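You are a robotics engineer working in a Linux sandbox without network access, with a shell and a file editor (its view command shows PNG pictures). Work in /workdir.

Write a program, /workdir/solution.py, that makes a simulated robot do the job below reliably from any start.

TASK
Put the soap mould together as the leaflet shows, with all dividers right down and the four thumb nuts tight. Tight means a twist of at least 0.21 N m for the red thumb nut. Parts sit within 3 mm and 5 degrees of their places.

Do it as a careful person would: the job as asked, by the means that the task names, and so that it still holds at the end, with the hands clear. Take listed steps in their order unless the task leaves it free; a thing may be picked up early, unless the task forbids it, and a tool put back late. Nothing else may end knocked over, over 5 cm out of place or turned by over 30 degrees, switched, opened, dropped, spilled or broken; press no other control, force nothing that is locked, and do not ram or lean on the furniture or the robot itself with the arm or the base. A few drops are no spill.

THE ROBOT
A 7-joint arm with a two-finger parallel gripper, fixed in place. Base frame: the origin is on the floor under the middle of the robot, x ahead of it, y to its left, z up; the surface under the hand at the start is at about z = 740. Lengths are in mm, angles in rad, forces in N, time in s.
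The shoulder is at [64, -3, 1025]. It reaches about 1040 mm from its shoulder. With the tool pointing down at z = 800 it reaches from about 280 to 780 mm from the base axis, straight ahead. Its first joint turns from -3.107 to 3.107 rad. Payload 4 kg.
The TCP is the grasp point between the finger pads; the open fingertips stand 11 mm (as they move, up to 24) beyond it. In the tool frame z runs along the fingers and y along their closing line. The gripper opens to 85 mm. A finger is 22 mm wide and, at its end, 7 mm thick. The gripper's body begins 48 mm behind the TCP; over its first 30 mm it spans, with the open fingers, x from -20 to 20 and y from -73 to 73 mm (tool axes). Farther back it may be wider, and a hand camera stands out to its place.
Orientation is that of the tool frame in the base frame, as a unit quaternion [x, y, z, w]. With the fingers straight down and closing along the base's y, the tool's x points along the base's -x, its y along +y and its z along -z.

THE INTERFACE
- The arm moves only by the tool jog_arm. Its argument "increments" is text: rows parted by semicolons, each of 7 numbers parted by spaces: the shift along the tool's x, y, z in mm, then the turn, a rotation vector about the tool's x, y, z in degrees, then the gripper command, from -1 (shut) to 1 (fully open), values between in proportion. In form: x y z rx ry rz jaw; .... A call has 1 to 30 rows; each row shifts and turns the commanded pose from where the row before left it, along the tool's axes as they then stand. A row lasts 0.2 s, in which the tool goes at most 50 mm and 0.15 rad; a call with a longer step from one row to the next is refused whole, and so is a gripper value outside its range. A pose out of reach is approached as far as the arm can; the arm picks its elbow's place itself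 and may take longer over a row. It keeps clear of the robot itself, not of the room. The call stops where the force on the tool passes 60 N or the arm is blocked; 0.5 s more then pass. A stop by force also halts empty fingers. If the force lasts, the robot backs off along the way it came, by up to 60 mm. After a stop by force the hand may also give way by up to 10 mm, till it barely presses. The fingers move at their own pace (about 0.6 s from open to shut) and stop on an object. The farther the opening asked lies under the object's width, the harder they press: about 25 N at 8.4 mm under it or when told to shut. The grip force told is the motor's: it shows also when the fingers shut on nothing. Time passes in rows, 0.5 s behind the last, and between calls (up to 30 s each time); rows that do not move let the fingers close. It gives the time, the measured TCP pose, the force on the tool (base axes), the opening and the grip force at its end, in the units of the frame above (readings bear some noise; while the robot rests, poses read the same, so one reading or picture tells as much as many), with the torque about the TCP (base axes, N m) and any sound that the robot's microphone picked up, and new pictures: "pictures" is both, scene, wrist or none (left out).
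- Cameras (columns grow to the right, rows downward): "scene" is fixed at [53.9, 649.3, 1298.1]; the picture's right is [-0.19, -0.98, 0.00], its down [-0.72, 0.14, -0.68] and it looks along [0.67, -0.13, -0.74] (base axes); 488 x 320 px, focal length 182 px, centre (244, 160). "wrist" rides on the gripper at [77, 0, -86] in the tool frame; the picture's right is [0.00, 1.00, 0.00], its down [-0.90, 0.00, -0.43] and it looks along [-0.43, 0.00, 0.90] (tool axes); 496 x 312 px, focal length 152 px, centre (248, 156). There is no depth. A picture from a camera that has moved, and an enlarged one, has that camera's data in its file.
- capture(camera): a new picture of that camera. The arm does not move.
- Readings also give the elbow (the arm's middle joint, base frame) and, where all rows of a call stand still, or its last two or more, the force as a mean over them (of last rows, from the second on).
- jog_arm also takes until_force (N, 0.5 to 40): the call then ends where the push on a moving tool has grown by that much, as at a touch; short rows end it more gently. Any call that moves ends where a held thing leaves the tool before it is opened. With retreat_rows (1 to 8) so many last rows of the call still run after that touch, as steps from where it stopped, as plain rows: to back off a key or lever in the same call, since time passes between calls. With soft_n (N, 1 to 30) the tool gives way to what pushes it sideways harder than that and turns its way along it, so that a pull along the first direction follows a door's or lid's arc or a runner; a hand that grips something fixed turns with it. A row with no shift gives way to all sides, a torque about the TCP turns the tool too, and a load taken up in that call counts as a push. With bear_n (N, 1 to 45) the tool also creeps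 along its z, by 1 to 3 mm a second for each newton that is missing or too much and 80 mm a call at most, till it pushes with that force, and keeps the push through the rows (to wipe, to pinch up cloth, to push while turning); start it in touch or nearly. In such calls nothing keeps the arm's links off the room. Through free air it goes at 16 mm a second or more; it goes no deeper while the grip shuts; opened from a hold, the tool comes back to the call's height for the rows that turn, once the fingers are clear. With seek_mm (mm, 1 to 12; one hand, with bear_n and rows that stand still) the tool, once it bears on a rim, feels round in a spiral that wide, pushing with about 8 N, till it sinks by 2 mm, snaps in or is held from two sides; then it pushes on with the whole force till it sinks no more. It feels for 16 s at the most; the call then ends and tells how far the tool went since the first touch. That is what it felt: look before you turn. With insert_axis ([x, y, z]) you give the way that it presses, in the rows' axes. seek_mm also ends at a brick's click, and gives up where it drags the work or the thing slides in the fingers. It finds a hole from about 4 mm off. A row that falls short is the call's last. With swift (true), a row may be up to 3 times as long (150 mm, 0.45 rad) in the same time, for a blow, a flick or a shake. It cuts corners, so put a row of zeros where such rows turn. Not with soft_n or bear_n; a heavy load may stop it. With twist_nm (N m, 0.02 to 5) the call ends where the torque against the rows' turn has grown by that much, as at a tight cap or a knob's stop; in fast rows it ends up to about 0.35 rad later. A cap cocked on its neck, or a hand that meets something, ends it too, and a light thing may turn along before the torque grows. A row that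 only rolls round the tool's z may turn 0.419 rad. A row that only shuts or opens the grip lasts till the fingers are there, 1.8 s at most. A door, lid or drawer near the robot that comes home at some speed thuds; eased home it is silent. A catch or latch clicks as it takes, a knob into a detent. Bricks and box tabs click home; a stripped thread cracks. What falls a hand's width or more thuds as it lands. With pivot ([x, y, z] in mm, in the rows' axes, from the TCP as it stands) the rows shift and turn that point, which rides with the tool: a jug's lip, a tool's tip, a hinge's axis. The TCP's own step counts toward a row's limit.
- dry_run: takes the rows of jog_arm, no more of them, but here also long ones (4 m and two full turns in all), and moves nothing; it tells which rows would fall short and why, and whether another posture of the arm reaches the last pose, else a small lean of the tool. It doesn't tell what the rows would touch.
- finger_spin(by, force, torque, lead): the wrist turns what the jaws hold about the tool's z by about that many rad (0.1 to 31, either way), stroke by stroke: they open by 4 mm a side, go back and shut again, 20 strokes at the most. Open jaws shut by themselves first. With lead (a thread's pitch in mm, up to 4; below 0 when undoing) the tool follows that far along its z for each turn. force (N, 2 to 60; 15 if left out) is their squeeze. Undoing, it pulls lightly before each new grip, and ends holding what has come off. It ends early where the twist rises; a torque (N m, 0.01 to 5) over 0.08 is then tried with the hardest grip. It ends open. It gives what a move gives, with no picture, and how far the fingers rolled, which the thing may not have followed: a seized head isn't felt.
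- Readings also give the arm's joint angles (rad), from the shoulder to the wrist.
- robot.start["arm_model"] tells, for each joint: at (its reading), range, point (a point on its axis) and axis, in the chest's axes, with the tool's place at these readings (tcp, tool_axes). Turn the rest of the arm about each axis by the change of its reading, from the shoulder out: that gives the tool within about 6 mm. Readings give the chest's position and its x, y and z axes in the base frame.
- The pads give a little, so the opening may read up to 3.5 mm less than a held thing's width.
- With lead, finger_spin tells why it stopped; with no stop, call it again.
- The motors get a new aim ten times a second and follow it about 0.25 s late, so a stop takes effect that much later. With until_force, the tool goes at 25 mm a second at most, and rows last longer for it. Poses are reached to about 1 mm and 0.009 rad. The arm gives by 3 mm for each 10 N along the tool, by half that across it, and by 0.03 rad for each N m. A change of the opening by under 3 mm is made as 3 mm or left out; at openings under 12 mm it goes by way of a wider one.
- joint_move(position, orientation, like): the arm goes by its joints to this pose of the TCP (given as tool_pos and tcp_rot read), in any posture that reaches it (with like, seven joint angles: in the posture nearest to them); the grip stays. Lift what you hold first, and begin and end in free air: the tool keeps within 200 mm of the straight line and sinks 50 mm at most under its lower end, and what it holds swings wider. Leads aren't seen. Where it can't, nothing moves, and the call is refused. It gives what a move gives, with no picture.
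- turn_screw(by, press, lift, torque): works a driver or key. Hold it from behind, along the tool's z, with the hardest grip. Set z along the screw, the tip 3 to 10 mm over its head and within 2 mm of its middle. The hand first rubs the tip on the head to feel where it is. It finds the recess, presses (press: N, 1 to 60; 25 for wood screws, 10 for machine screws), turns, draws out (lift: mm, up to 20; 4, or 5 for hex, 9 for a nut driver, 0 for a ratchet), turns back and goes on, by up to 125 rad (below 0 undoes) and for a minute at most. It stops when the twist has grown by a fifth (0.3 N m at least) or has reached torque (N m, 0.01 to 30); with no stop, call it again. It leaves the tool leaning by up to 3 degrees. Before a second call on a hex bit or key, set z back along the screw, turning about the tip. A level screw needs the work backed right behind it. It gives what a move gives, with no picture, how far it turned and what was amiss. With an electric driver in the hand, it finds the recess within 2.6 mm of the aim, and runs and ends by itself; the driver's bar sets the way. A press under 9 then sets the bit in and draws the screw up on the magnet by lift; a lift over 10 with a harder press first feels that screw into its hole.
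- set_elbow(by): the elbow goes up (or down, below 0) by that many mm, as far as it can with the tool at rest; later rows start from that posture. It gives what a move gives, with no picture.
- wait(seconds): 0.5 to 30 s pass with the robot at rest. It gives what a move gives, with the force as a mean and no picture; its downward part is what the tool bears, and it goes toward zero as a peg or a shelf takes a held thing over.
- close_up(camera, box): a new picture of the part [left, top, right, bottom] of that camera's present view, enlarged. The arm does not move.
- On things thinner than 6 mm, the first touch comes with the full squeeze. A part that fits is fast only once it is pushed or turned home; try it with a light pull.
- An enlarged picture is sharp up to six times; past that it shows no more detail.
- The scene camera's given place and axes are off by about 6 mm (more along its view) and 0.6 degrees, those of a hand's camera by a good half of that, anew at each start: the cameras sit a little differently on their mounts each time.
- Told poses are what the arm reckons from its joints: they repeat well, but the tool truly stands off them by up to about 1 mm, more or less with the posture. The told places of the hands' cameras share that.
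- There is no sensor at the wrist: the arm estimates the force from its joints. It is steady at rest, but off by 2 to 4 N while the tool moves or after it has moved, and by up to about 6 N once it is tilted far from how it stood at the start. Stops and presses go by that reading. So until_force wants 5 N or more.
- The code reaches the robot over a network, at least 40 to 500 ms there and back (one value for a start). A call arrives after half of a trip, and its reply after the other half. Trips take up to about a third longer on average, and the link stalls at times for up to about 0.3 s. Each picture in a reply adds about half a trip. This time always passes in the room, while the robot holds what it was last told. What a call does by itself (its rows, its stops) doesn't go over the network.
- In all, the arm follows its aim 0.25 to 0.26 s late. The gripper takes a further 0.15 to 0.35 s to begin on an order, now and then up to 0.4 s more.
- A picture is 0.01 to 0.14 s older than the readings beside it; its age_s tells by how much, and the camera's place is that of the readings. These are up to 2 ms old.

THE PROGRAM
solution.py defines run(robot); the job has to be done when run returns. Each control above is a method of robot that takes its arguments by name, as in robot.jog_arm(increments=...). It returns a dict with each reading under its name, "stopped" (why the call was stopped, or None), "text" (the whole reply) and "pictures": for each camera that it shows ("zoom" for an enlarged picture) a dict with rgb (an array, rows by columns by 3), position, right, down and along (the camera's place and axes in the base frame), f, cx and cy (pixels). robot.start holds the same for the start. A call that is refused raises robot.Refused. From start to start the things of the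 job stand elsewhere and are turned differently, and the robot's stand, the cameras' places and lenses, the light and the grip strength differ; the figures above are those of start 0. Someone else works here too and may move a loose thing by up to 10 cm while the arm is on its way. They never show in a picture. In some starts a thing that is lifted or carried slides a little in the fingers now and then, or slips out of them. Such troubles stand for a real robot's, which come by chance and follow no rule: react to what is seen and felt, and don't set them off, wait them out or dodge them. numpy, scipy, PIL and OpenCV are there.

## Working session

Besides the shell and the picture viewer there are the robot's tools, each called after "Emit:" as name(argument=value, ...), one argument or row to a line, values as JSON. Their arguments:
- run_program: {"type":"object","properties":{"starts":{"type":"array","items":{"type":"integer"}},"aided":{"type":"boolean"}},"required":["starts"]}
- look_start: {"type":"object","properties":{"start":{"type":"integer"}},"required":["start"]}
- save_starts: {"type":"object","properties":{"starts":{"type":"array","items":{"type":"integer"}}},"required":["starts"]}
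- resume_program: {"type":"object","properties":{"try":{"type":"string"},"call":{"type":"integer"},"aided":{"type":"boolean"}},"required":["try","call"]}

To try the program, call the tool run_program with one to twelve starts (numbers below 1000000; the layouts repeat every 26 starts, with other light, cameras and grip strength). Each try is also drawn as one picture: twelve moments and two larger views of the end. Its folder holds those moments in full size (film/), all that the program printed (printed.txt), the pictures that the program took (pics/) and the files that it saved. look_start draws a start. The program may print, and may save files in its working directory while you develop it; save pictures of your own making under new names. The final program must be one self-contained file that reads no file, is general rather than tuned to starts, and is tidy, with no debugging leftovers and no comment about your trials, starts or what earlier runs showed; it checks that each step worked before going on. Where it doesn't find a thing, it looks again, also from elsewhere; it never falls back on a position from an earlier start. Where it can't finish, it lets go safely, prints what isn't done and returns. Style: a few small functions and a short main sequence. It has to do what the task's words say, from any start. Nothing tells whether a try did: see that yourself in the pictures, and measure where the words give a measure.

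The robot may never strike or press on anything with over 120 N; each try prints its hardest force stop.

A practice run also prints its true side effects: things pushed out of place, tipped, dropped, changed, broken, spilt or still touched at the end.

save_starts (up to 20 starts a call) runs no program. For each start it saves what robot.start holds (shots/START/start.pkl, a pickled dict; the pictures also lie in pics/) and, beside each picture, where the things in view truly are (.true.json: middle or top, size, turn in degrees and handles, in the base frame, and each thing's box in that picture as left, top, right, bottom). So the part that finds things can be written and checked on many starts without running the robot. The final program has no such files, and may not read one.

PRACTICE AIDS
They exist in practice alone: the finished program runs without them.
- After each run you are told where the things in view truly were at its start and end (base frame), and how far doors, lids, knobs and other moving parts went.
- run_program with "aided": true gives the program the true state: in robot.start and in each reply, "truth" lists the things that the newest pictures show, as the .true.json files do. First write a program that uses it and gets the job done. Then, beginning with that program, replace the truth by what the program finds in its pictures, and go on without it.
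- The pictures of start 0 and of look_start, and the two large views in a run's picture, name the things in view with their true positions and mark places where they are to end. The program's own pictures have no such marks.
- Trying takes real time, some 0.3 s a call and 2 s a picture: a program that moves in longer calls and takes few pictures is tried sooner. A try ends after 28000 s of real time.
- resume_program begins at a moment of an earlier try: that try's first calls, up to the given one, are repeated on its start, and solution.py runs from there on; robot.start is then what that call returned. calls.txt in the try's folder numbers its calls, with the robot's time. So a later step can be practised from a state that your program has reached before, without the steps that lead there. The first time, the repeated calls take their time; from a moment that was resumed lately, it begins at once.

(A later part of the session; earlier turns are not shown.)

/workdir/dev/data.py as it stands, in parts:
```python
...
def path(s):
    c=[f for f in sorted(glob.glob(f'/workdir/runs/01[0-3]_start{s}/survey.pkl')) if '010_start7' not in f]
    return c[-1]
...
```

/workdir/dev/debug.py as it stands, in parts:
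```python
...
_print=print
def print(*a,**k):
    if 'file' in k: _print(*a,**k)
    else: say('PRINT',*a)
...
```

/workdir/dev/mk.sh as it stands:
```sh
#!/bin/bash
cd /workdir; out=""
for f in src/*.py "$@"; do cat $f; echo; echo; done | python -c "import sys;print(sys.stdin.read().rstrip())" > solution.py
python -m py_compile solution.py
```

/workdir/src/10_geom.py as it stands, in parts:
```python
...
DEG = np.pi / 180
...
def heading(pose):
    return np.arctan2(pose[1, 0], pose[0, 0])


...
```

Emit:
run_program(
  starts=[54,58,59,63,67,77],
)

```text
start 54: the program ran to its end; ended at 1756 s after 725 calls; force stops 0; side effects: none; picture: runs/029_start54/film.png
truly, at the start (base frame, mm): soap mould board middle [462.0, 431.0, 788.0], turned -45.0 degrees; long mould wall middle [232.0, 774.0, 765.0], turned -35.0 degrees; short mould wall middle [194.0, 622.0, 765.0], turned -44.0 degrees; long mould wall middle [241.0, 656.0, 765.0], turned -50.0 degrees; short mould wall middle [145.0, 595.0, 765.0], turned -60.0 degrees; white divider middle [726.0, 276.0, 772.0], turned -64.0 degrees; blue divider middle [658.0, 242.0, 772.0], turned -64.0 degrees; clamp bar middle [78.0, 534.0, 746.0], turned -34.0 degrees; white divider middle [760.0, 293.0, 772.0], turned -64.0 degrees; blue divider middle [692.0, 259.0, 772.0], turned -64.0 degrees; clamp bar middle [570.0, 109.0, 746.0], turned -79.0 degrees; red thumb nut middle [292.0, 353.0, 748.0], turned -166.0 degrees; red thumb nut middle [445.0, 251.0, 748.0], turned -139.0 degrees; red thumb nut middle [371.0, 298.0, 748.0], turned 43.0 degrees; red thumb nut middle [406.0, 136.0, 748.0], turned -89.0 degrees
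truly, at the end (base frame, mm): soap mould board middle [463.0, 431.0, 788.0], turned -45.0 degrees; long mould wall middle [517.0, 486.0, 785.0], turned -45.0 degrees; short mould wall middle [530.0, 362.0, 785.0], turned -135.0 degrees; long mould wall middle [408.0, 376.0, 785.0], turned 135.0 degrees; short mould wall middle [396.0, 501.0, 785.0], turned 45.0 degrees; white divider middle [479.0, 447.0, 784.0], turned -46.0 degrees; blue divider middle [484.0, 410.0, 784.0], turned -135.0 degrees; clamp bar middle [542.0, 353.0, 816.0], turned -135.0 degrees; white divider middle [447.0, 415.0, 784.0], turned 134.0 degrees; blue divider middle [442.0, 452.0, 784.0], turned 45.0 degrees; clamp bar middle [384.0, 510.0, 816.0], turned -135.0 degrees; red thumb nut middle [487.0, 298.0, 830.0], turned -73.0 degrees; red thumb nut middle [596.0, 406.0, 830.0], turned -119.0 degrees; red thumb nut middle [329.0, 457.0, 830.0], turned 148.0 degrees; red thumb nut middle [438.0, 565.0, 830.0], turned 41.0 degrees
The mould is together and its nuts are tight.

start 58: the program ran to its end; ended at 2240 s after 1313 calls; force stops 0; side effects: sm nut1 on the floor; picture: runs/029_start58/film.png
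truly, at the start (base frame, mm): soap mould board middle [526.0, -85.0, 788.0], turned -85.0 degrees; long mould wall middle [685.0, 230.0, 765.0], turned -81.0 degrees; short mould wall middle [576.0, 219.0, 765.0], turned -79.0 degrees; long mould wall middle [529.0, 253.0, 765.0], turned -91.0 degrees; short mould wall middle [463.0, 193.0, 765.0], turned -118.0 degrees; white divider middle [499.0, -396.0, 772.0], turned -84.0 degrees; blue divider middle [423.0, -404.0, 772.0], turned -84.0 degrees; clamp bar middle [341.0, 246.0, 746.0], turned -111.0 degrees; white divider middle [536.0, -392.0, 772.0], turned -84.0 degrees; blue divider middle [461.0, -400.0, 772.0], turned -84.0 degrees; clamp bar middle [344.0, -315.0, 746.0], turned -90.0 degrees; red thumb nut middle [272.0, 36.0, 748.0], turned 75.0 degrees; red thumb nut middle [360.0, 52.0, 748.0], turned -96.0 degrees; red thumb nut middle [354.0, -169.0, 748.0], turned 89.0 degrees; red thumb nut middle [304.0, -180.0, 748.0], turned -25.0 degrees
truly, at the end (base frame, mm): soap mould board middle [525.0, -85.0, 788.0], turned -84.0 degrees; long mould wall middle [449.0, -92.0, 785.0], turned 96.0 degrees; short mould wall middle [536.0, -180.0, 785.0], turned -175.0 degrees; long mould wall middle [602.0, -77.0, 785.0], turned -84.0 degrees; short mould wall middle [517.0, 12.0, 785.0], turned 6.0 degrees; white divider middle [505.0, -87.0, 784.0], turned -85.0 degrees; blue divider middle [529.0, -114.0, 784.0], turned 6.0 degrees; clamp bar middle [515.0, 26.0, 816.0], turned -174.0 degrees; white divider middle [549.0, -82.0, 784.0], turned 95.0 degrees; blue divider middle [524.0, -54.0, 784.0], turned 6.0 degrees; clamp bar middle [537.0, -196.0, 816.0], turned 5.0 degrees; red thumb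 nut middle [591.0, 33.0, 830.0], turned -139.0 degrees; red thumb nut middle [612.0, -190.0, 830.0], turned 90.0 degrees; red thumb nut middle [438.0, 19.0, 830.0], turned 35.0 degrees; divider holder middle [480.0, -398.0, 751.0], turned -84.0 degrees; soap mould leaflet middle [762.0, -216.0, 873.0], turned -88.0 degrees
fit_next: the part slipped out of the fingers.
fit_next: the thumb nut is not to be found.
fit_next: the thumb nut is not to be found.
fit_next: the thumb nut is not to be found.
fit_next: the thumb nut is not to be found.
fit_next: the thumb nut is not to be found.
fit_next: the thumb nut is not to be found.
fit_next: the thumb nut is not to be found.
fit_next: the thumb nut is not to be found.
fit_next: the thumb nut is not to be found.
fit_next: the thumb nut is not to be found.
fit_next: the thumb nut is not to be found.
assemble: the thumb nut could not be fitted.
Not in place: thumb nut.

start 59: the program ran to its end; ended at 1228 s after 1004 calls; force stops 0; side effects: none; picture: runs/029_start59/film.png
truly, at the start (base frame, mm): soap mould board middle [576.0, 317.0, 788.0], turned -50.0 degrees; long mould wall middle [458.0, 761.0, 765.0], turned -37.0 degrees; short mould wall middle [300.0, 534.0, 765.0], turned -37.0 degrees; long mould wall middle [345.0, 565.0, 765.0], turned 131.0 degrees; short mould wall middle [286.0, 451.0, 765.0], turned -44.0 degrees; white divider middle [810.0, 144.0, 772.0], turned -52.0 degrees; blue divider middle [750.0, 97.0, 772.0], turned -52.0 degrees; clamp bar middle [261.0, 353.0, 746.0], turned -23.0 degrees; white divider middle [840.0, 167.0, 772.0], turned -52.0 degrees; blue divider middle [780.0, 121.0, 772.0], turned -52.0 degrees; clamp bar middle [679.0, -24.0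, 746.0], turned 26.0 degrees; red thumb nut middle [332.0, 234.0, 748.0], turned 90.0 degrees; red thumb nut middle [427.0, 262.0, 748.0], turned -21.0 degrees; red thumb nut middle [377.0, 163.0, 748.0], turned 4.0 degrees; red thumb nut middle [486.0, 166.0, 748.0], turned -106.0 degrees
truly, at the end (base frame, mm): soap mould board middle [576.0, 317.0, 788.0], turned -50.0 degrees; long mould wall middle [635.0, 367.0, 785.0], turned -49.0 degrees; short mould wall middle [514.0, 390.0, 785.0], turned 41.0 degrees; long mould wall middle [518.0, 268.0, 785.0], turned 130.0 degrees; short mould wall middle [640.0, 245.0, 785.0], turned -139.0 degrees; white divider middle [594.0, 333.0, 784.0], turned 131.0 degrees; blue divider middle [596.0, 295.0, 784.0], turned -139.0 degrees; clamp bar middle [261.0, 353.0, 746.0], turned -23.0 degrees; white divider middle [560.0, 303.0, 784.0], turned -49.0 degrees; blue divider middle [557.0, 341.0, 784.0], turned -139.0 degrees; clamp bar middle [679.0, -24.0, 746.0], turned 26.0 degrees; red thumb nut middle [332.0, 234.0, 748.0], turned 90.0 degrees; red thumb nut middle [427.0, 262.0, 748.0], turned -21.0 degrees; red thumb nut middle [377.0, 163.0, 748.0], turned 4.0 degrees; red thumb nut middle [486.0, 166.0, 748.0], turned -106.0 degrees
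fit_next: the fingers missed the clamp bar.
fit_next: the fingers missed the clamp bar.
fit_next: the fingers missed the clamp bar.
fit_next: the fingers missed the clamp bar.
fit_next: the fingers missed the clamp bar.
look_again: the board is not to be seen.
fit_next: the fingers missed the clamp bar.
fit_next: the fingers missed the clamp bar.
fit_next: the fingers missed the clamp bar.
fit_next: the fingers missed the clamp bar.
fit_next: the fingers missed the clamp bar.
fit_next: the fingers missed the clamp bar.
assemble: the clamp bar could not be fitted.
Not in place: clamp bar, clamp bar, thumb nut, thumb nut, thumb nut, thumb nut.

start 63: the program ran to its end; ended at 1927 s after 777 calls; force stops 0; side effects: none; picture: runs/029_start63/film.png
truly, at the start (base frame, mm): soap mould board middle [466.0, 360.0, 788.0], turned -35.0 degrees; long mould wall middle [264.0, 672.0, 765.0], turned -48.0 degrees; short mould wall middle [249.0, 520.0, 765.0], turned -46.0 degrees; long mould wall middle [245.0, 589.0, 765.0], turned -39.0 degrees; short mould wall middle [157.0, 491.0, 765.0], turned -39.0 degrees; white divider middle [690.0, 140.0, 772.0], turned -74.0 degrees; blue divider middle [617.0, 119.0, 772.0], turned -74.0 degrees; clamp bar middle [184.0, 380.0, 746.0], turned -40.0 degrees; white divider middle [726.0, 151.0, 772.0], turned -74.0 degrees; blue divider middle [653.0, 130.0, 772.0], turned -74.0 degrees; clamp bar middle [829.0, 264.0, 746.0], turned -48.0 degrees; red thumb nut middle [230.0, 244.0, 748.0], turned -100.0 degrees; red thumb nut middle [335.0, 257.0, 748.0], turned 19.0 degrees; red thumb nut middle [312.0, 203.0, 748.0], turned 93.0 degrees; red thumb nut middle [477.0, 121.0, 748.0], turned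 159.0 degrees; soap mould leaflet middle [639.0, 588.0, 873.0], turned -39.0 degrees
truly, at the end (base frame, mm): soap mould board middle [467.0, 360.0, 788.0], turned -35.0 degrees; long mould wall middle [511.0, 423.0, 785.0], turned -35.0 degrees; short mould wall middle [547.0, 306.0, 785.0], turned -125.0 degrees; long mould wall middle [423.0, 297.0, 785.0], turned 145.0 degrees; short mould wall middle [388.0, 415.0, 785.0], turned 55.0 degrees; white divider middle [480.0, 379.0, 784.0], turned 145.0 degrees; blue divider middle [492.0, 343.0, 784.0], turned -125.0 degrees; clamp bar middle [559.0, 297.0, 816.0], turned -125.0 degrees; white divider middle [454.0, 342.0, 784.0], turned -35.0 degrees; blue divider middle [443.0, 377.0, 784.0], turned -125.0 degrees; clamp bar middle [375.0, 425.0, 816.0], turned -125.0 degrees; red thumb nut middle [419.0, 487.0, 830.0], turned 102.0 degrees; red thumb nut middle [332.0, 362.0, 830.0], turned -167.0 degrees; red thumb nut middle [515.0, 234.0, 830.0], turned 164.0 degrees; red thumb nut middle [603.0, 359.0, 830.0], turned -108.0 degrees; divider holder middle [671.0, 135.0, 751.0], turned -74.0 degrees
The mould is together and its nuts are tight.

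start 67: the program ran to its end; ended at 1961 s after 772 calls; force stops 0; side effects: none; picture: runs/029_start67/film.png
truly, at the start (base frame, mm): soap mould board middle [513.0, 302.0, 788.0], turned -38.0 degrees; long mould wall middle [333.0, 571.0, 765.0], turned -50.0 degrees; short mould wall middle [310.0, 441.0, 765.0], turned -46.0 degrees; long mould wall middle [229.0, 594.0, 765.0], turned -43.0 degrees; short mould wall middle [252.0, 427.0, 765.0], turned -46.0 degrees; white divider middle [785.0, 120.0, 772.0], turned -66.0 degrees; blue divider middle [716.0, 89.0, 772.0], turned -66.0 degrees; clamp bar middle [221.0, 386.0, 746.0], turned -40.0 degrees; white divider middle [819.0, 136.0, 772.0], turned -66.0 degrees; blue divider middle [750.0, 105.0, 772.0], turned -66.0 degrees; clamp bar middle [599.0, 20.0, 746.0], turned 177.0 degrees; red thumb nut middle [255.0, 249.0, 748.0], turned 152.0 degrees; red thumb nut middle [339.0, 197.0, 748.0], turned 123.0 degrees; red thumb nut middle [480.0, 121.0, 748.0], turned 60.0 degrees; red thumb nut middle [416.0, 94.0, 748.0], turned -46.0 degrees; soap mould leaflet middle [707.0, 527.0, 873.0], turned -40.0 degrees
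truly, at the end (base frame, mm): soap mould board middle [513.0, 301.0, 788.0], turned -38.0 degrees; long mould wall middle [465.0, 241.0, 785.0], turned 142.0 degrees; short mould wall middle [587.0, 242.0, 785.0], turned -128.0 degrees; long mould wall middle [560.0, 362.0, 785.0], turned -38.0 degrees; short mould wall middle [437.0, 361.0, 785.0], turned 52.0 degrees; white divider middle [526.0, 319.0, 784.0], turned -38.0 degrees; blue divider middle [488.0, 320.0, 784.0], turned -128.0 degrees; clamp bar middle [425.0, 371.0, 816.0], turned 52.0 degrees; white divider middle [498.0, 283.0, 784.0], turned -38.0 degrees; blue divider middle [536.0, 283.0, 784.0], turned -128.0 degrees; clamp bar middle [601.0, 232.0, 816.0], turned -128.0 degrees; red thumb nut middle [472.0, 431.0, 830.0], turned -105.0 degrees; red thumb nut middle [553.0, 172.0, 830.0], turned -170.0 degrees; red thumb nut middle [377.0, 311.0, 830.0], turned 168.0 degrees; red thumb nut middle [648.0, 292.0, 830.0], turned 41.0 degrees
fit_next: the fingers met something at the clamp bar.
The mould is together and its nuts are tight.

start 77: the program ran to its end; ended at 2004 s after 712 calls; force stops 0; side effects: none; picture: runs/029_start77/film.png
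truly, at the start (base frame, mm): soap mould board middle [538.0, -122.0, 788.0], turned -85.0 degrees; long mould wall middle [740.0, 174.0, 765.0], turned -99.0 degrees; short mould wall middle [491.0, 194.0, 765.0], turned -85.0 degrees; long mould wall middle [609.0, 178.0, 765.0], turned -62.0 degrees; short mould wall middle [342.0, 84.0, 765.0], turned -82.0 degrees; white divider middle [561.0, -408.0, 772.0], turned -82.0 degrees; blue divider middle [486.0, -419.0, 772.0], turned -82.0 degrees; clamp bar middle [382.0, 280.0, 746.0], turned 96.0 degrees; white divider middle [599.0, -403.0, 772.0], turned -82.0 degrees; blue divider middle [524.0, -414.0, 772.0], turned -82.0 degrees; clamp bar middle [355.0, -393.0, 746.0], turned -47.0 degrees; red thumb nut middle [281.0, -9.0, 748.0], turned -167.0 degrees; red thumb nut middle [370.0, -60.0, 748.0], turned -25.0 degrees; red thumb nut middle [374.0, -167.0, 748.0], turned 179.0 degrees; red thumb nut middle [369.0, -216.0, 748.0], turned 52.0 degrees
truly, at the end (base frame, mm): soap mould board middle [538.0, -122.0, 788.0], turned -85.0 degrees; long mould wall middle [615.0, -115.0, 785.0], turned -85.0 degrees; short mould wall middle [547.0, -218.0, 785.0], turned -175.0 degrees; long mould wall middle [462.0, -129.0, 785.0], turned 95.0 degrees; short mould wall middle [530.0, -26.0, 785.0], turned 5.0 degrees; white divider middle [516.0, -124.0, 784.0], turned 95.0 degrees; blue divider middle [541.0, -152.0, 784.0], turned 5.0 degrees; clamp bar middle [548.0, -234.0, 816.0], turned 5.0 degrees; white divider middle [561.0, -119.0, 784.0], turned -85.0 degrees; blue divider middle [536.0, -92.0, 784.0], turned 5.0 degrees; clamp bar middle [528.0, -10.0, 816.0], turned 5.0 degrees; red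 thumb nut middle [472.0, -240.0, 830.0], turned 18.0 degrees; red thumb nut middle [452.0, -17.0, 830.0], turned 9.0 degrees; red thumb nut middle [604.0, -3.0, 830.0], turned 67.0 degrees; red thumb nut middle [624.0, -226.0, 830.0], turned 81.0 degrees; divider holder middle [542.0, -411.0, 751.0], turned -82.0 degrees
The mould is together and its nuts are tight.
```

```bash
cd /workdir; ls runs/029_start58 runs/029_start59; ls runs/029_start59/pics | wc -l; head -5 runs/029_start59/calls.txt; df -h /workdir | tail -1
```

```text
runs/029_start58:
calls.txt
film
film.png
pics
printed.txt
solution.py

runs/029_start59:
calls.txt
film
film.png
pics
printed.txt
solution.py
1178
1 1.2 s jog_arm
2 6.6 s jog_arm
3 8.2 s joint_move
4 9.6 s jog_arm
5 9.6 s close_up
/dev/vda        252G  3.2G   79G   4% /
```

View /workdir/runs/029_start59/film.png

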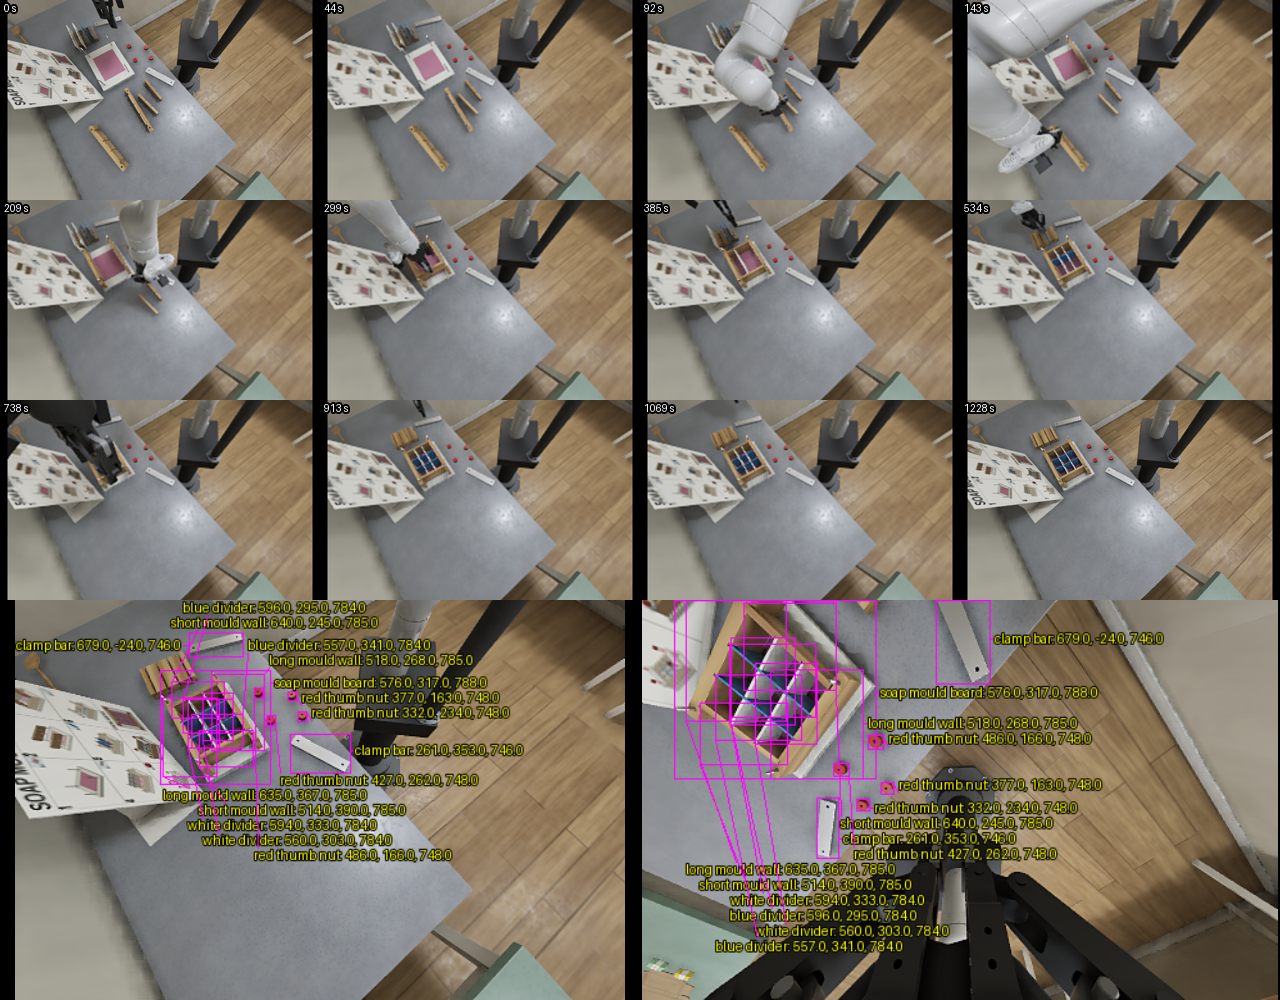

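```bash
cd /workdir; awk '$2>490 && $2<600' runs/029_start59/calls.txt | head -90 | awk '{printf "%s %s %s | ", $1,$2,$4}'; echo; ls runs/029_start59/pics | sed -n '700,712p'; cat runs/029_start59/pics/$(ls runs/029_start59/pics | grep json | sed -n 300p)
```

```text
353 492.1 jog_arm | 354 493.9 jog_arm | 355 496.2 jog_arm | 356 499.8 jog_arm | 357 502.3 jog_arm | 358 506.1 jog_arm | 359 507.6 jog_arm | 360 509.5 jog_arm | 361 511.5 jog_arm | 362 511.5 close_up | 363 511.6 close_up | 364 511.7 close_up | 365 511.8 close_up | 366 514.0 jog_arm | 367 514.1 close_up | 368 514.2 close_up | 369 514.3 close_up | 370 514.4 close_up | 371 523.5 jog_arm | 372 523.6 close_up | 373 524.7 jog_arm | 374 526.4 jog_arm | 375 529.2 jog_arm | 376 529.3 close_up | 377 530.9 jog_arm | 378 533.7 jog_arm | 379 534.9 jog_arm | 380 534.9 close_up | 381 535.0 close_up | 382 535.1 close_up | 383 536.9 jog_arm | 384 543.7 jog_arm | 385 543.7 close_up | 386 543.8 close_up | 387 543.9 close_up | 388 544.2 close_up | 389 548.3 jog_arm | 390 548.4 close_up | 391 548.4 close_up | 392 548.5 close_up | 393 548.8 close_up | 394 548.9 close_up | 395 549.1 close_up | 396 549.2 close_up | 397 551.7 jog_arm | 398 553.5 jog_arm | 399 555.9 jog_arm | 400 559.4 jog_arm | 401 562.0 jog_arm | 402 565.8 jog_arm | 403 566.9 jog_arm | 404 568.9 jog_arm | 405 570.8 jog_arm | 406 570.9 close_up | 407 571.0 close_up | 408 571.1 close_up | 409 571.1 close_up | 410 573.4 jog_arm | 411 573.4 close_up | 412 573.5 close_up | 413 573.6 close_up | 414 573.7 close_up | 415 582.0 jog_arm | 416 582.1 close_up | 417 582.1 close_up | 418 583.5 jog_arm | 419 590.1 jog_arm | 420 590.8 jog_arm | 421 593.7 jog_arm | 422 593.8 close_up | 423 595.4 jog_arm | 424 598.1 jog_arm | 425 599.8 jog_arm | 
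608_zoom.png
609_zoom.json
609_zoom.png
611_zoom.json
611_zoom.png
612_zoom.json
612_zoom.png
613_zoom.json
613_zoom.png
614_zoom.json
614_zoom.png
616_zoom.json
616_zoom.png
{"position": [508.5, -83.1, 1182.9], "right": [-0.1818, -0.9834, -0.0001], "down": [-0.8873, 0.1639, 0.4312], "along": [-0.424, 0.0784, -0.9023], "f": 454.6, "cx": 0.5, "cy": 156.0, "age_s": 0.024}
```

```bash
cd /workdir; python - <<'EOF'
from PIL import Image, ImageDraw
import glob
ids=[416,417,422]+[i for i in range(426,440)]
fs=[f'runs/029_start59/pics/{i:03d}_zoom.png' for i in ids]
import os
fs=[f for f in fs if os.path.exists(f)][:6]
W=Image.new('RGB',(496*3,312*2))
for k,f in enumerate(fs):
    im=Image.open(f).convert('RGB').resize((496,312));ImageDraw.Draw(im).text((3,3),f[-12:],fill='yellow');W.paste(im,(k%3*496,k//3*312))
W.save('v1.png')
EOF
sed -n '415,440p' runs/029_start59/calls.txt
```

```text
415 582.0 s jog_arm
416 582.1 s close_up
417 582.1 s close_up
418 583.5 s jog_arm
419 590.1 s jog_arm
420 590.8 s jog_arm
421 593.7 s jog_arm
422 593.8 s close_up
423 595.4 s jog_arm
424 598.1 s jog_arm
425 599.8 s jog_arm
426 601.0 s jog_arm
427 602.9 s jog_arm
428 608.5 s jog_arm
429 610.2 s jog_arm
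430 611.4 s jog_arm
431 613.8 s joint_move
432 617.6 s jog_arm
433 617.6 s close_up
434 617.7 s close_up
435 617.8 s close_up
436 617.9 s close_up
437 620.5 s jog_arm
438 620.5 s close_up
439 620.6 s close_up
440 620.7 s close_up
```

View /workdir/v1.png

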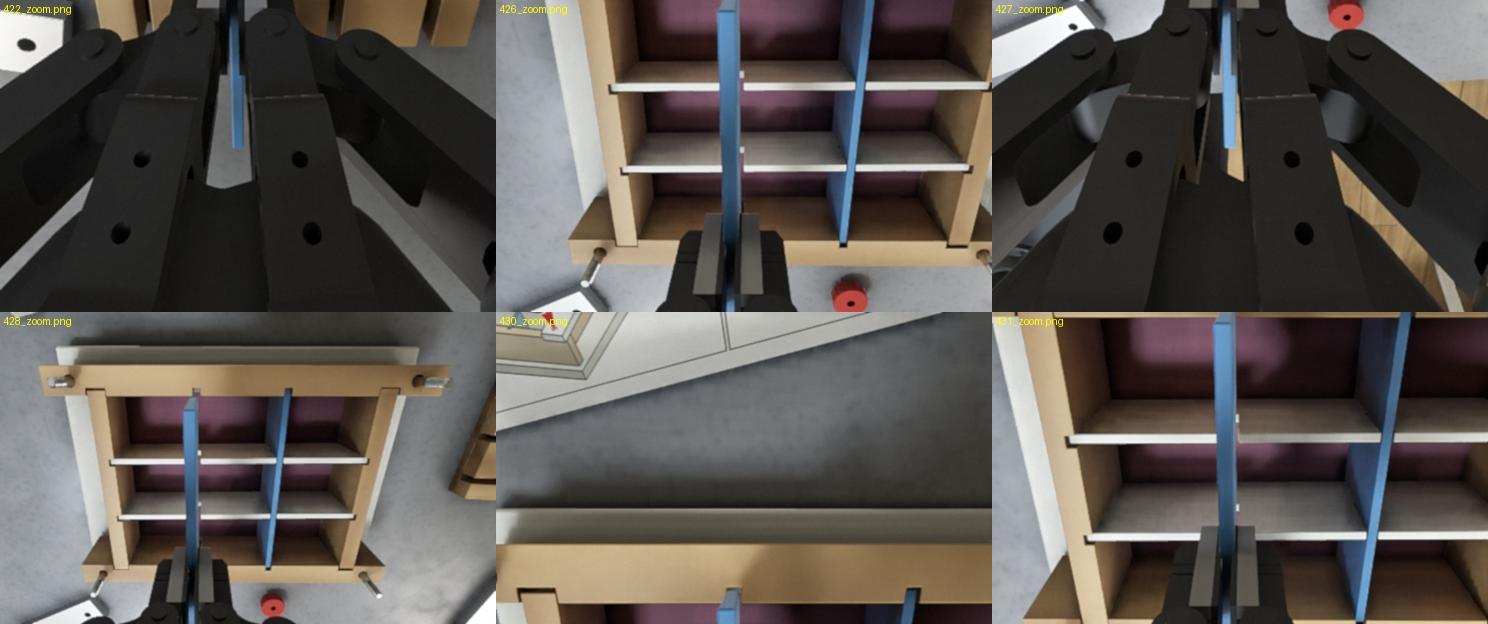

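```bash
cd /workdir; cat > dev/pics.py <<'EOF'
import sys,glob,re
from PIL import Image, ImageDraw
def picmap(run):
    calls=[int(l.split()[0]) for l in open(f'/workdir/runs/{run}/calls.txt') if 'close_up' in l]
    fs=sorted(glob.glob(f'/workdir/runs/{run}/pics/*_zoom.png'),key=lambda f:int(f.split('/')[-1].split('_')[0]))
    return dict(zip(calls,fs))
if __name__=='__main__':
    m=picmap(sys.argv[1]);ids=[int(a) for a in sys.argv[2:]]
    W=Image.new('RGB',(496*min(3,len(ids)),312*((len(ids)+2)//3)))
    for k,i in enumerate(ids):
        im=Image.open(m[i]).convert('RGB').resize((496,312));ImageDraw.Draw(im).text((3,3),f'call {i} {m[i][-12:]}',fill='yellow');W.paste(im,(k%3*496,k//3*312))
    W.save('/workdir/v1.png')
EOF
python dev/pics.py 029_start59 416 417 422
```

```text
(no output)
```

View /workdir/v1.png

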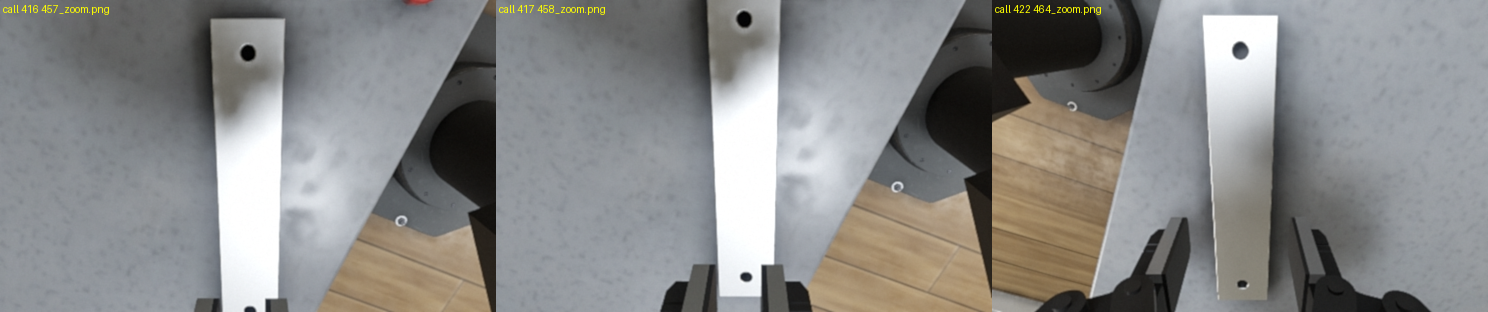

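```bash
cd /workdir; cp solution.py dev/clean029.py; cat > solution.py <<'EOF'
from PIL import Image
def run(robot):
    s=robot.start
    print({k:s[k] for k in ('tool_pos','tcp_rot','grip_width','force','joint angles','stopped')})
    Image.fromarray(robot.close_up(camera='wrist',box=[165,40,331,144])['pictures']['zoom']['rgb']).save('a.png')
    for i in range(3):
        r=robot.jog_arm(increments='0 0 0 0 0 0 -1');print(r['text'][:420])
        Image.fromarray(robot.close_up(camera='wrist',box=[165,40,331,144])['pictures']['zoom']['rgb']).save(f'b{i}.png')
EOF
```

```text
(no output)
```

Emit:
resume_program(
  try="029_start59",
  call=424,
)

```text
start 59: the program ran to its end; ended at 602 s after 7 calls; force stops 0; side effects: none; picture: runs/030_start59/film.png
truly, at the start (base frame, mm): soap mould board middle [576.0, 317.0, 788.0], turned -50.0 degrees; long mould wall middle [458.0, 761.0, 765.0], turned -37.0 degrees; short mould wall middle [300.0, 534.0, 765.0], turned -37.0 degrees; long mould wall middle [345.0, 565.0, 765.0], turned 131.0 degrees; short mould wall middle [286.0, 451.0, 765.0], turned -44.0 degrees; white divider middle [810.0, 144.0, 772.0], turned -52.0 degrees; blue divider middle [750.0, 97.0, 772.0], turned -52.0 degrees; clamp bar middle [261.0, 353.0, 746.0], turned -23.0 degrees; white divider middle [840.0, 167.0, 772.0], turned -52.0 degrees; blue divider middle [780.0, 121.0, 772.0], turned -52.0 degrees; clamp bar middle [679.0, -24.0, 746.0], turned 26.0 degrees; red thumb nut middle [332.0, 234.0, 748.0], turned 90.0 degrees; red thumb nut middle [427.0, 262.0, 748.0], turned -21.0 degrees; red thumb nut middle [377.0, 163.0, 748.0], turned 4.0 degrees; red thumb nut middle [486.0, 166.0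, 748.0], turned -106.0 degrees
truly, at the end (base frame, mm): soap mould board middle [576.0, 317.0, 788.0], turned -50.0 degrees; long mould wall middle [635.0, 367.0, 785.0], turned -49.0 degrees; short mould wall middle [514.0, 390.0, 785.0], turned 41.0 degrees; long mould wall middle [518.0, 268.0, 785.0], turned 130.0 degrees; short mould wall middle [640.0, 245.0, 785.0], turned -139.0 degrees; white divider middle [594.0, 333.0, 784.0], turned 131.0 degrees; blue divider middle [596.0, 295.0, 784.0], turned -139.0 degrees; clamp bar middle [261.0, 353.0, 746.0], turned -23.0 degrees; white divider middle [560.0, 303.0, 784.0], turned -49.0 degrees; blue divider middle [557.0, 341.0, 784.0], turned -139.0 degrees; clamp bar middle [679.0, -24.0, 746.0], turned 26.0 degrees; red thumb nut middle [427.0, 262.0, 748.0], turned -21.0 degrees; red thumb nut middle [377.0, 163.0, 748.0], turned 4.0 degrees; red thumb nut middle [486.0, 166.0, 748.0], turned -106.0 degrees
{'tool_pos': [260.6, 352.7, 776.3], 'tcp_rot': [0.198, 0.98, 0.0, 0.0], 'grip_width': 45.9, 'force': [1.4, -1.5, 1.8], 'joint angles': [0.597, 0.773, -0.672, 1.97, 0.773, 0.672, 0.976], 'stopped': None}
time_s: 600.0
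tool_pos: [260.6, 352.7, 776.4]
tcp_rot: [0.198, 0.98, 0.0, 0.0]
force: [1.2, -1.5, 1.7]
mean force: [1.31, -1.56, 1.76]
ft_torque: [0.14, 0.28, 0.07]
grip_width: 0.0
gripper_force: 35.4
joint angles: [0.597, 0.773, -0.672, 1.97, 0.773, 0.672, 0.976]
elbow: [304.2, 158.0, 1329.0]
joints allow a turn about the tool's z of: [5.76, -2.443]
chest position: [0.2, -0.0, 1024.7]
chest axes: [[1.0, 0.0, 0.0], [
time_s: 600.9
tool_pos: [260.6, 352.7, 776.4]
tcp_rot: [0.198, 0.98, 0.0, 0.0]
force: [1.1, -1.4, 1.8]
mean force: [1.3, -1.55, 1.75]
ft_torque: [0.13, 0.25, 0.07]
grip_width: 0.0
gripper_force: 35.5
joint angles: [0.597, 0.773, -0.672, 1.97, 0.773, 0.672, 0.976]
elbow: [304.2, 158.0, 1329.0]
joints allow a turn about the tool's z of: [5.76, -2.443]
chest position: [0.2, -0.0, 1024.7]
chest axes: [[1.0, 0.0, 0.0], [0
time_s: 601.9
tool_pos: [260.6, 352.7, 776.4]
tcp_rot: [0.198, 0.98, 0.0, 0.0]
force: [1.3, -1.6, 1.6]
mean force: [1.28, -1.55, 1.77]
ft_torque: [0.15, 0.29, 0.08]
grip_width: 0.0
gripper_force: 35.3
joint angles: [0.597, 0.773, -0.672, 1.97, 0.773, 0.672, 0.976]
elbow: [304.2, 158.0, 1329.0]
joints allow a turn about the tool's z of: [5.76, -2.443]
chest position: [0.2, -0.0, 1024.7]
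chest axes: [[1.0, 0.0, 0.0], [
```

```bash
cd /workdir; cat > dev/opt.py <<'EOF'
LAST=0
def PROBE(b):
    for p in b.loose: _print(p.shape.name,p.pose[:3,3],p.pose[2,:3],round(heading(p.pose)/DEG))
EOF
dev/mk.sh dev/debug.py dev/opt.py
```

```text
(no output)
```

Emit:
run_program(
  starts=[59],
)

```text
start 59: the program ran to its end; ended at 75 s after 58 calls; force stops 0; side effects: none; picture: runs/031_start59/film.png
truly, at the start (base frame, mm): soap mould board middle [576.0, 317.0, 788.0], turned -50.0 degrees; long mould wall middle [458.0, 761.0, 765.0], turned -37.0 degrees; short mould wall middle [300.0, 534.0, 765.0], turned -37.0 degrees; long mould wall middle [345.0, 565.0, 765.0], turned 131.0 degrees; short mould wall middle [286.0, 451.0, 765.0], turned -44.0 degrees; white divider middle [810.0, 144.0, 772.0], turned -52.0 degrees; blue divider middle [750.0, 97.0, 772.0], turned -52.0 degrees; clamp bar middle [261.0, 353.0, 746.0], turned -23.0 degrees; white divider middle [840.0, 167.0, 772.0], turned -52.0 degrees; blue divider middle [780.0, 121.0, 772.0], turned -52.0 degrees; clamp bar middle [679.0, -24.0, 746.0], turned 26.0 degrees; red thumb nut middle [332.0, 234.0, 748.0], turned 90.0 degrees; red thumb nut middle [427.0, 262.0, 748.0], turned -21.0 degrees; red thumb nut middle [377.0, 163.0, 748.0], turned 4.0 degrees; red thumb nut middle [486.0, 166.0, 748.0], turned -106.0 degrees
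truly, at the end (base frame, mm): soap mould board middle [576.0, 317.0, 788.0], turned -50.0 degrees; long mould wall middle [458.0, 761.0, 765.0], turned -37.0 degrees; short mould wall middle [300.0, 534.0, 765.0], turned -37.0 degrees; long mould wall middle [345.0, 565.0, 765.0], turned 131.0 degrees; short mould wall middle [286.0, 451.0, 765.0], turned -44.0 degrees; white divider middle [810.0, 144.0, 772.0], turned -52.0 degrees; blue divider middle [750.0, 97.0, 772.0], turned -52.0 degrees; clamp bar middle [261.0, 353.0, 746.0], turned -23.0 degrees; white divider middle [840.0, 167.0, 772.0], turned -52.0 degrees; blue divider middle [780.0, 121.0, 772.0], turned -52.0 degrees; clamp bar middle [679.0, -24.0, 746.0], turned 26.0 degrees; red thumb nut middle [332.0, 234.0, 748.0], turned 90.0 degrees; red thumb nut middle [427.0, 262.0, 748.0], turned -21.0 degrees; red thumb nut middle [377.0, 163.0, 748.0], turned 4.0 degrees; red thumb nut middle [486.0, 166.0, 748.0], turned -106.0 degrees
long wall [344.67 563.35 799.06] [0. 0. 1.] -49
long wall [456.49 759.21 797.27] [0. 0. 1.] 143
short wall [299.4  532.62 798.69] [0. 0. 1.] 143
short wall [285.77 450.75 797.56] [0. 0. 1.] 136
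blue divider [748.3   96.17 803.03] [0. 0. 1.] 128
blue divider [778.24 119.83 802.86] [0. 0. 1.] 128
white divider [808.29 143.12 802.87] [-0.  0.  1.] -52
white divider [838.36 166.32 802.7 ] [0. 0. 1.] 128
clamp bar [261.08 353.19 758.88] [0. 0. 1.] -23
clamp bar [677.42 -24.31 759.37] [0. 0. 1.] 26
thumb nut [426.63 261.95 762.76] [0. 0. 1.] 0
thumb nut [331.8  234.35 762.55] [0. 0. 1.] 0
thumb nut [376.52 162.87 762.69] [0. 0. 1.] 0
thumb nut [485.83 165.69 762.8 ] [0. 0. 1.] 0

seated [] sim 75.3 real 43
```

```bash
cd /workdir; head -20 runs/031_start59/log.txt; grep -h " cal " runs/02[0-8]*/log.txt | awk '{$1="";$2="";print}' | sort -u | head -40
```

```text
[1 c1]   grip 85 85.2 0.1 F [0.3, 0.0, 0.1] J [0.67, 0.372, -0.066, 1.391, 0.023, 1.379, 2.405] pred [0.   1.38 2.42]
[8 c3]   straighten [0.67, 0.372, -0.066, 1.391, 0.023, 1.379, 2.405] [0.698, 0.164, -0.019, 1.536, 0.002, 1.442, 0.072]
[17 c10]   fit 0 board q0.19 [ 2.27 13.52  0.    0.    0.    1.02] n 2
[32 c19] cal 0.8605341246290801 [  4.25   0.22 -11.19   0.67  -0.05  -0.12] [576.21 316.69 766.69]
[64 c55]   fit 1 board q0.68 [-0.29 -1.73  0.13 -0.   -0.   -0.03] n 28
[64 c55]   fit 2 long wall q0.40 [0.12 0.15 2.05 0.   0.   0.13] n 28
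[64 c55]   fit 3 long wall q0.61 [ 0.29 -0.13  2.24  0.    0.    0.11] n 28
[64 c55]   fit 4 long wall q0.87 [ 0.68  0.1   0.45  0.    0.   -0.02] n 28
[64 c55]   fit 5 long wall q0.59 [-0.66 -0.08  0.39  0.    0.   -0.01] n 28
[64 c55]   fit 6 short wall q0.48 [ 0.51 -0.59  2.21  0.    0.    0.26] n 28
[64 c55]   fit 7 short wall q0.82 [-0.42  0.46  1.87  0.    0.    0.26] n 28
[64 c55]   fit 8 short wall q0.80 [-0.04  0.09  0.74  0.    0.   -0.05] n 28
[64 c55]   fit 9 short wall q0.53 [ 0.06 -0.    0.78  0.    0.   -0.08] n 28
[64 c55]   fit 10 blue divider q0.63 [-0.81  0.22  0.21  0.    0.    0.03] n 28
[64 c55]   fit 11 blue divider q0.67 [0.1  0.3  0.05 0.   0.   0.01] n 28
[64 c55]   fit 12 white divider q0.77 [ 0.24  0.27  0.05 -0.   -0.    0.15] n 28
[64 c55]   fit 13 white divider q0.76 [ 0.31  0.07 -0.12  0.    0.    0.02] n 28
[64 c55]   fit 14 clamp bar q0.79 [0.03 0.09 0.06 0.   0.   0.23] n 28
[64 c55]   fit 15 clamp bar q0.51 [-0.04  0.29  0.55  0.    0.   -0.01] n 28
[64 c55]   fit 16 thumb nut q0.71 [-0.25 -0.57 -0.06  0.    0.    0.  ] n 28
  cal 0.46808510638297873 [-0.51 -0.21 -8.22 0.05 -0.15 -0.13] [534.51 322.96 765.88]
  cal 0.6008403361344538 [-2.56 3.48 -3.2 0.89 0.21 -0.24] [538.99 321.3 756.41]
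  cal 0.6166666666666667 [-2.48 3.92 -3.15 0.97 0.21 -0.25] [538.9 321.2 756.64]
  cal 0.6174438687392055 [-2.36 -1.74 10.87 -0.19 -0.37 0.36] [ 522.28 -116.04 753.6 ]
  cal 0.6656025538707103 [-0.09 4.53 -1.9 -0.11 0.22 -0.54] [ 528.74 -180.29 769.5 ]
  cal 0.6838294448913917 [-0.36 4.29 0.06 -0.08 0.21 -0.49] [ 529.23 -180.34 767.77]
  cal 0.7792079207920792 [ 4.59 0.25 -10.66 0.22 -0.07 0.16] [426.24 440.85 766.5 ]
  cal 0.9406037000973709 [-0.04 1.54 3.14 -0.07 0.11 -0.16] [458.94 480.18 760.34]
  cal 0.943 [ 1.48 -2.92 2.46 -0.08 -0.43 0. ] [576.03 317.23 759.88]
  cal 0.9453658536585365 [-0.5 1.53 2.59 -0.11 0.16 -0.08] [458.94 480.07 760.93]
  cal 0.9456603773584905 [ 0.77 -1.16 -5.26 0.07 -0.25 -0.33] [526.12 -84.81 760.13]
  cal 0.947502116850127 [-0.25 2.61 -3.25 0.16 -0.19 -0.2 ] [497.48 340.82 759.63]
  cal 0.9506369426751592 [ 1.88 1.52 5.94 -0.28 0.03 0.02] [513.53 301.82 760.04]
  cal 0.9514563106796117 [-1.33 0.22 0.2 -0. 0.03 -0.28] [521.73 385.65 761.1 ]
  cal 0.9542743538767395 [-0.05 -2.67 -1.61 -0.22 -0.04 0.01] [457.34 408.89 760.14]
  cal 0.9543245869776482 [-1.01 0.25 0.09 -0.04 -0.01 -0.28] [521.71 385.5 761.19]
  cal 0.9547689282202556 [ 3.7 -3.26 -4.37 0.19 0.09 0.13] [426.25 440.66 759.29]
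  cal 0.9551792828685259 [-4.5 -0.91 -3.19 0.03 -0.09 0.04] [440.5 409.73 759.46]
  cal 0.9555555555555556 [ 0.15 -0.84 6.96 -0.09 -0.01 -0.16] [452.85 326.43 759.07]
  cal 0.9588080631025416 [-1.51 2.57 4.48 -0.32 -0.19 -0.45] [ 523.9 -115.1 760.23]
  cal 0.9590409590409591 [ 1.52 -1.66 -0.81 -0.06 0.15 0.05] [498.67 428.41 759.79]
  cal 0.959425190194421 [ 0.83 2.39 -3.25 -0.05 -0.37 -0.06] [503.33 293.71 758.29]
  cal 0.9598432908912831 [ 1.38 -0.91 6.7 -0.03 0.19 -0.18] [462.19 431.16 758.99]
  cal 0.9607458292443573 [-1.51 0.33 0.2 -0.02 0.05 -0.22] [521.73 385.63 761.2 ]
  cal 0.961577350859454 [ 1.37 -1.11 7.31 -0.01 0.16 -0.15] [462.25 431.29 758.43]
  cal 0.9619619619619619 [-2.23 0.34 0.89 -0.02 0.25 -0.42] [576.69 316.91 760. ]
  cal 0.9620253164556962 [ 0.78 2.63 -3.45 -0.02 -0.37 -0.02] [503.32 293.68 758.55]
  cal 0.9624134520276953 [-1.4 0.26 0.27 0.01 0.04 -0.28] [521.72 385.64 761.04]
  cal 0.9626865671641791 [ -3.47 -0.77 -11.93 -0.13 0.18 -0.09] [539.08 321.02 759.8 ]
  cal 0.9635995955510617 [ 0.5 -0.56 6.27 -0.09 -0.09 -0.18] [452.5 326.31 759.76]
  cal 0.9646821392532795 [ 1.6 -0.92 7.17 -0.01 0.14 -0.16] [462.2 431.21 758.63]
  cal 0.9666401906274821 [ 1.52 1.64 5.98 -0.26 0.13 -0.06] [513.48 301.86 760.19]
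  cal 0.9676767676767677 [ 1.66 -0.79 6.91 0. 0.13 -0.15] [462.22 431.15 758.94]
  cal 0.968040370058873 [ -2.88 -0.64 -11.84 -0.13 0.1 -0.12] [539.08 321. 759.91]
  cal 0.968103448275862 [-0.81 2.6 7.32 -0.18 -0.12 0.05] [ 531.42 -179.82 760.28]
  cal 0.9690987124463519 [-0.95 2.35 7.87 -0.15 -0.11 0.07] [ 531.54 -180.05 759.71]
  cal 0.971028971028971 [ 0.77 -3.26 -0.86 -0.42 0.24 -0.15] [485.02 323.95 759.24]
  cal 0.9728583545377438 [-1.08 -3.03 -1.25 -0.04 0.05 0.25] [466.36 360.43 760.19]
  cal 0.9747048903878583 [ -2.82 -0.58 -12. -0.12 0.09 -0.1 ] [539.08 320.98 760.06]
  cal 0.9769938650306749 [ 0.21 -1.35 1.7 -0.04 -0.24 0.17] [ 539.08 -121.51 759.36]
```

```bash
cd /workdir; grep -n "joint_move\|finger_spin" runs/029_start58/calls.txt | awk '{printf "%s %s %s | ", $1,$2,$4}' | cut -c1-1500; echo; ls runs/029_start58/film
```

```text
3:3 7.4 joint_move | 565:565 816.1 finger_spin | 566:566 875.3 finger_spin | 567:567 934.8 finger_spin | 568:568 947.1 finger_spin | 612:612 1058.7 finger_spin | 613:613 1130.7 finger_spin | 614:614 1178.2 finger_spin | 615:615 1189.8 finger_spin | 659:659 1309.7 finger_spin | 660:660 1381.6 finger_spin | 661:661 1420.2 finger_spin | 662:662 1431.8 finger_spin | 694:694 1481.6 joint_move | 750:750 1548.0 joint_move | 806:806 1617.0 joint_move | 862:862 1688.3 joint_move | 907:907 1747.9 joint_move | 922:922 1783.2 joint_move | 978:978 1845.9 joint_move | 1036:1036 1921.9 joint_move | 1092:1092 1987.1 joint_move | 1148:1148 2050.0 joint_move | 1204:1204 2113.5 joint_move | 1260:1260 2181.1 joint_move | 

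00_0s.png
01_53s.png
02_115s.png
03_181s.png
04_290s.png
05_465s.png
06_643s.png
07_935s.png
08_1191s.png
09_1539s.png
10_1906s.png
11_2240s.png
```

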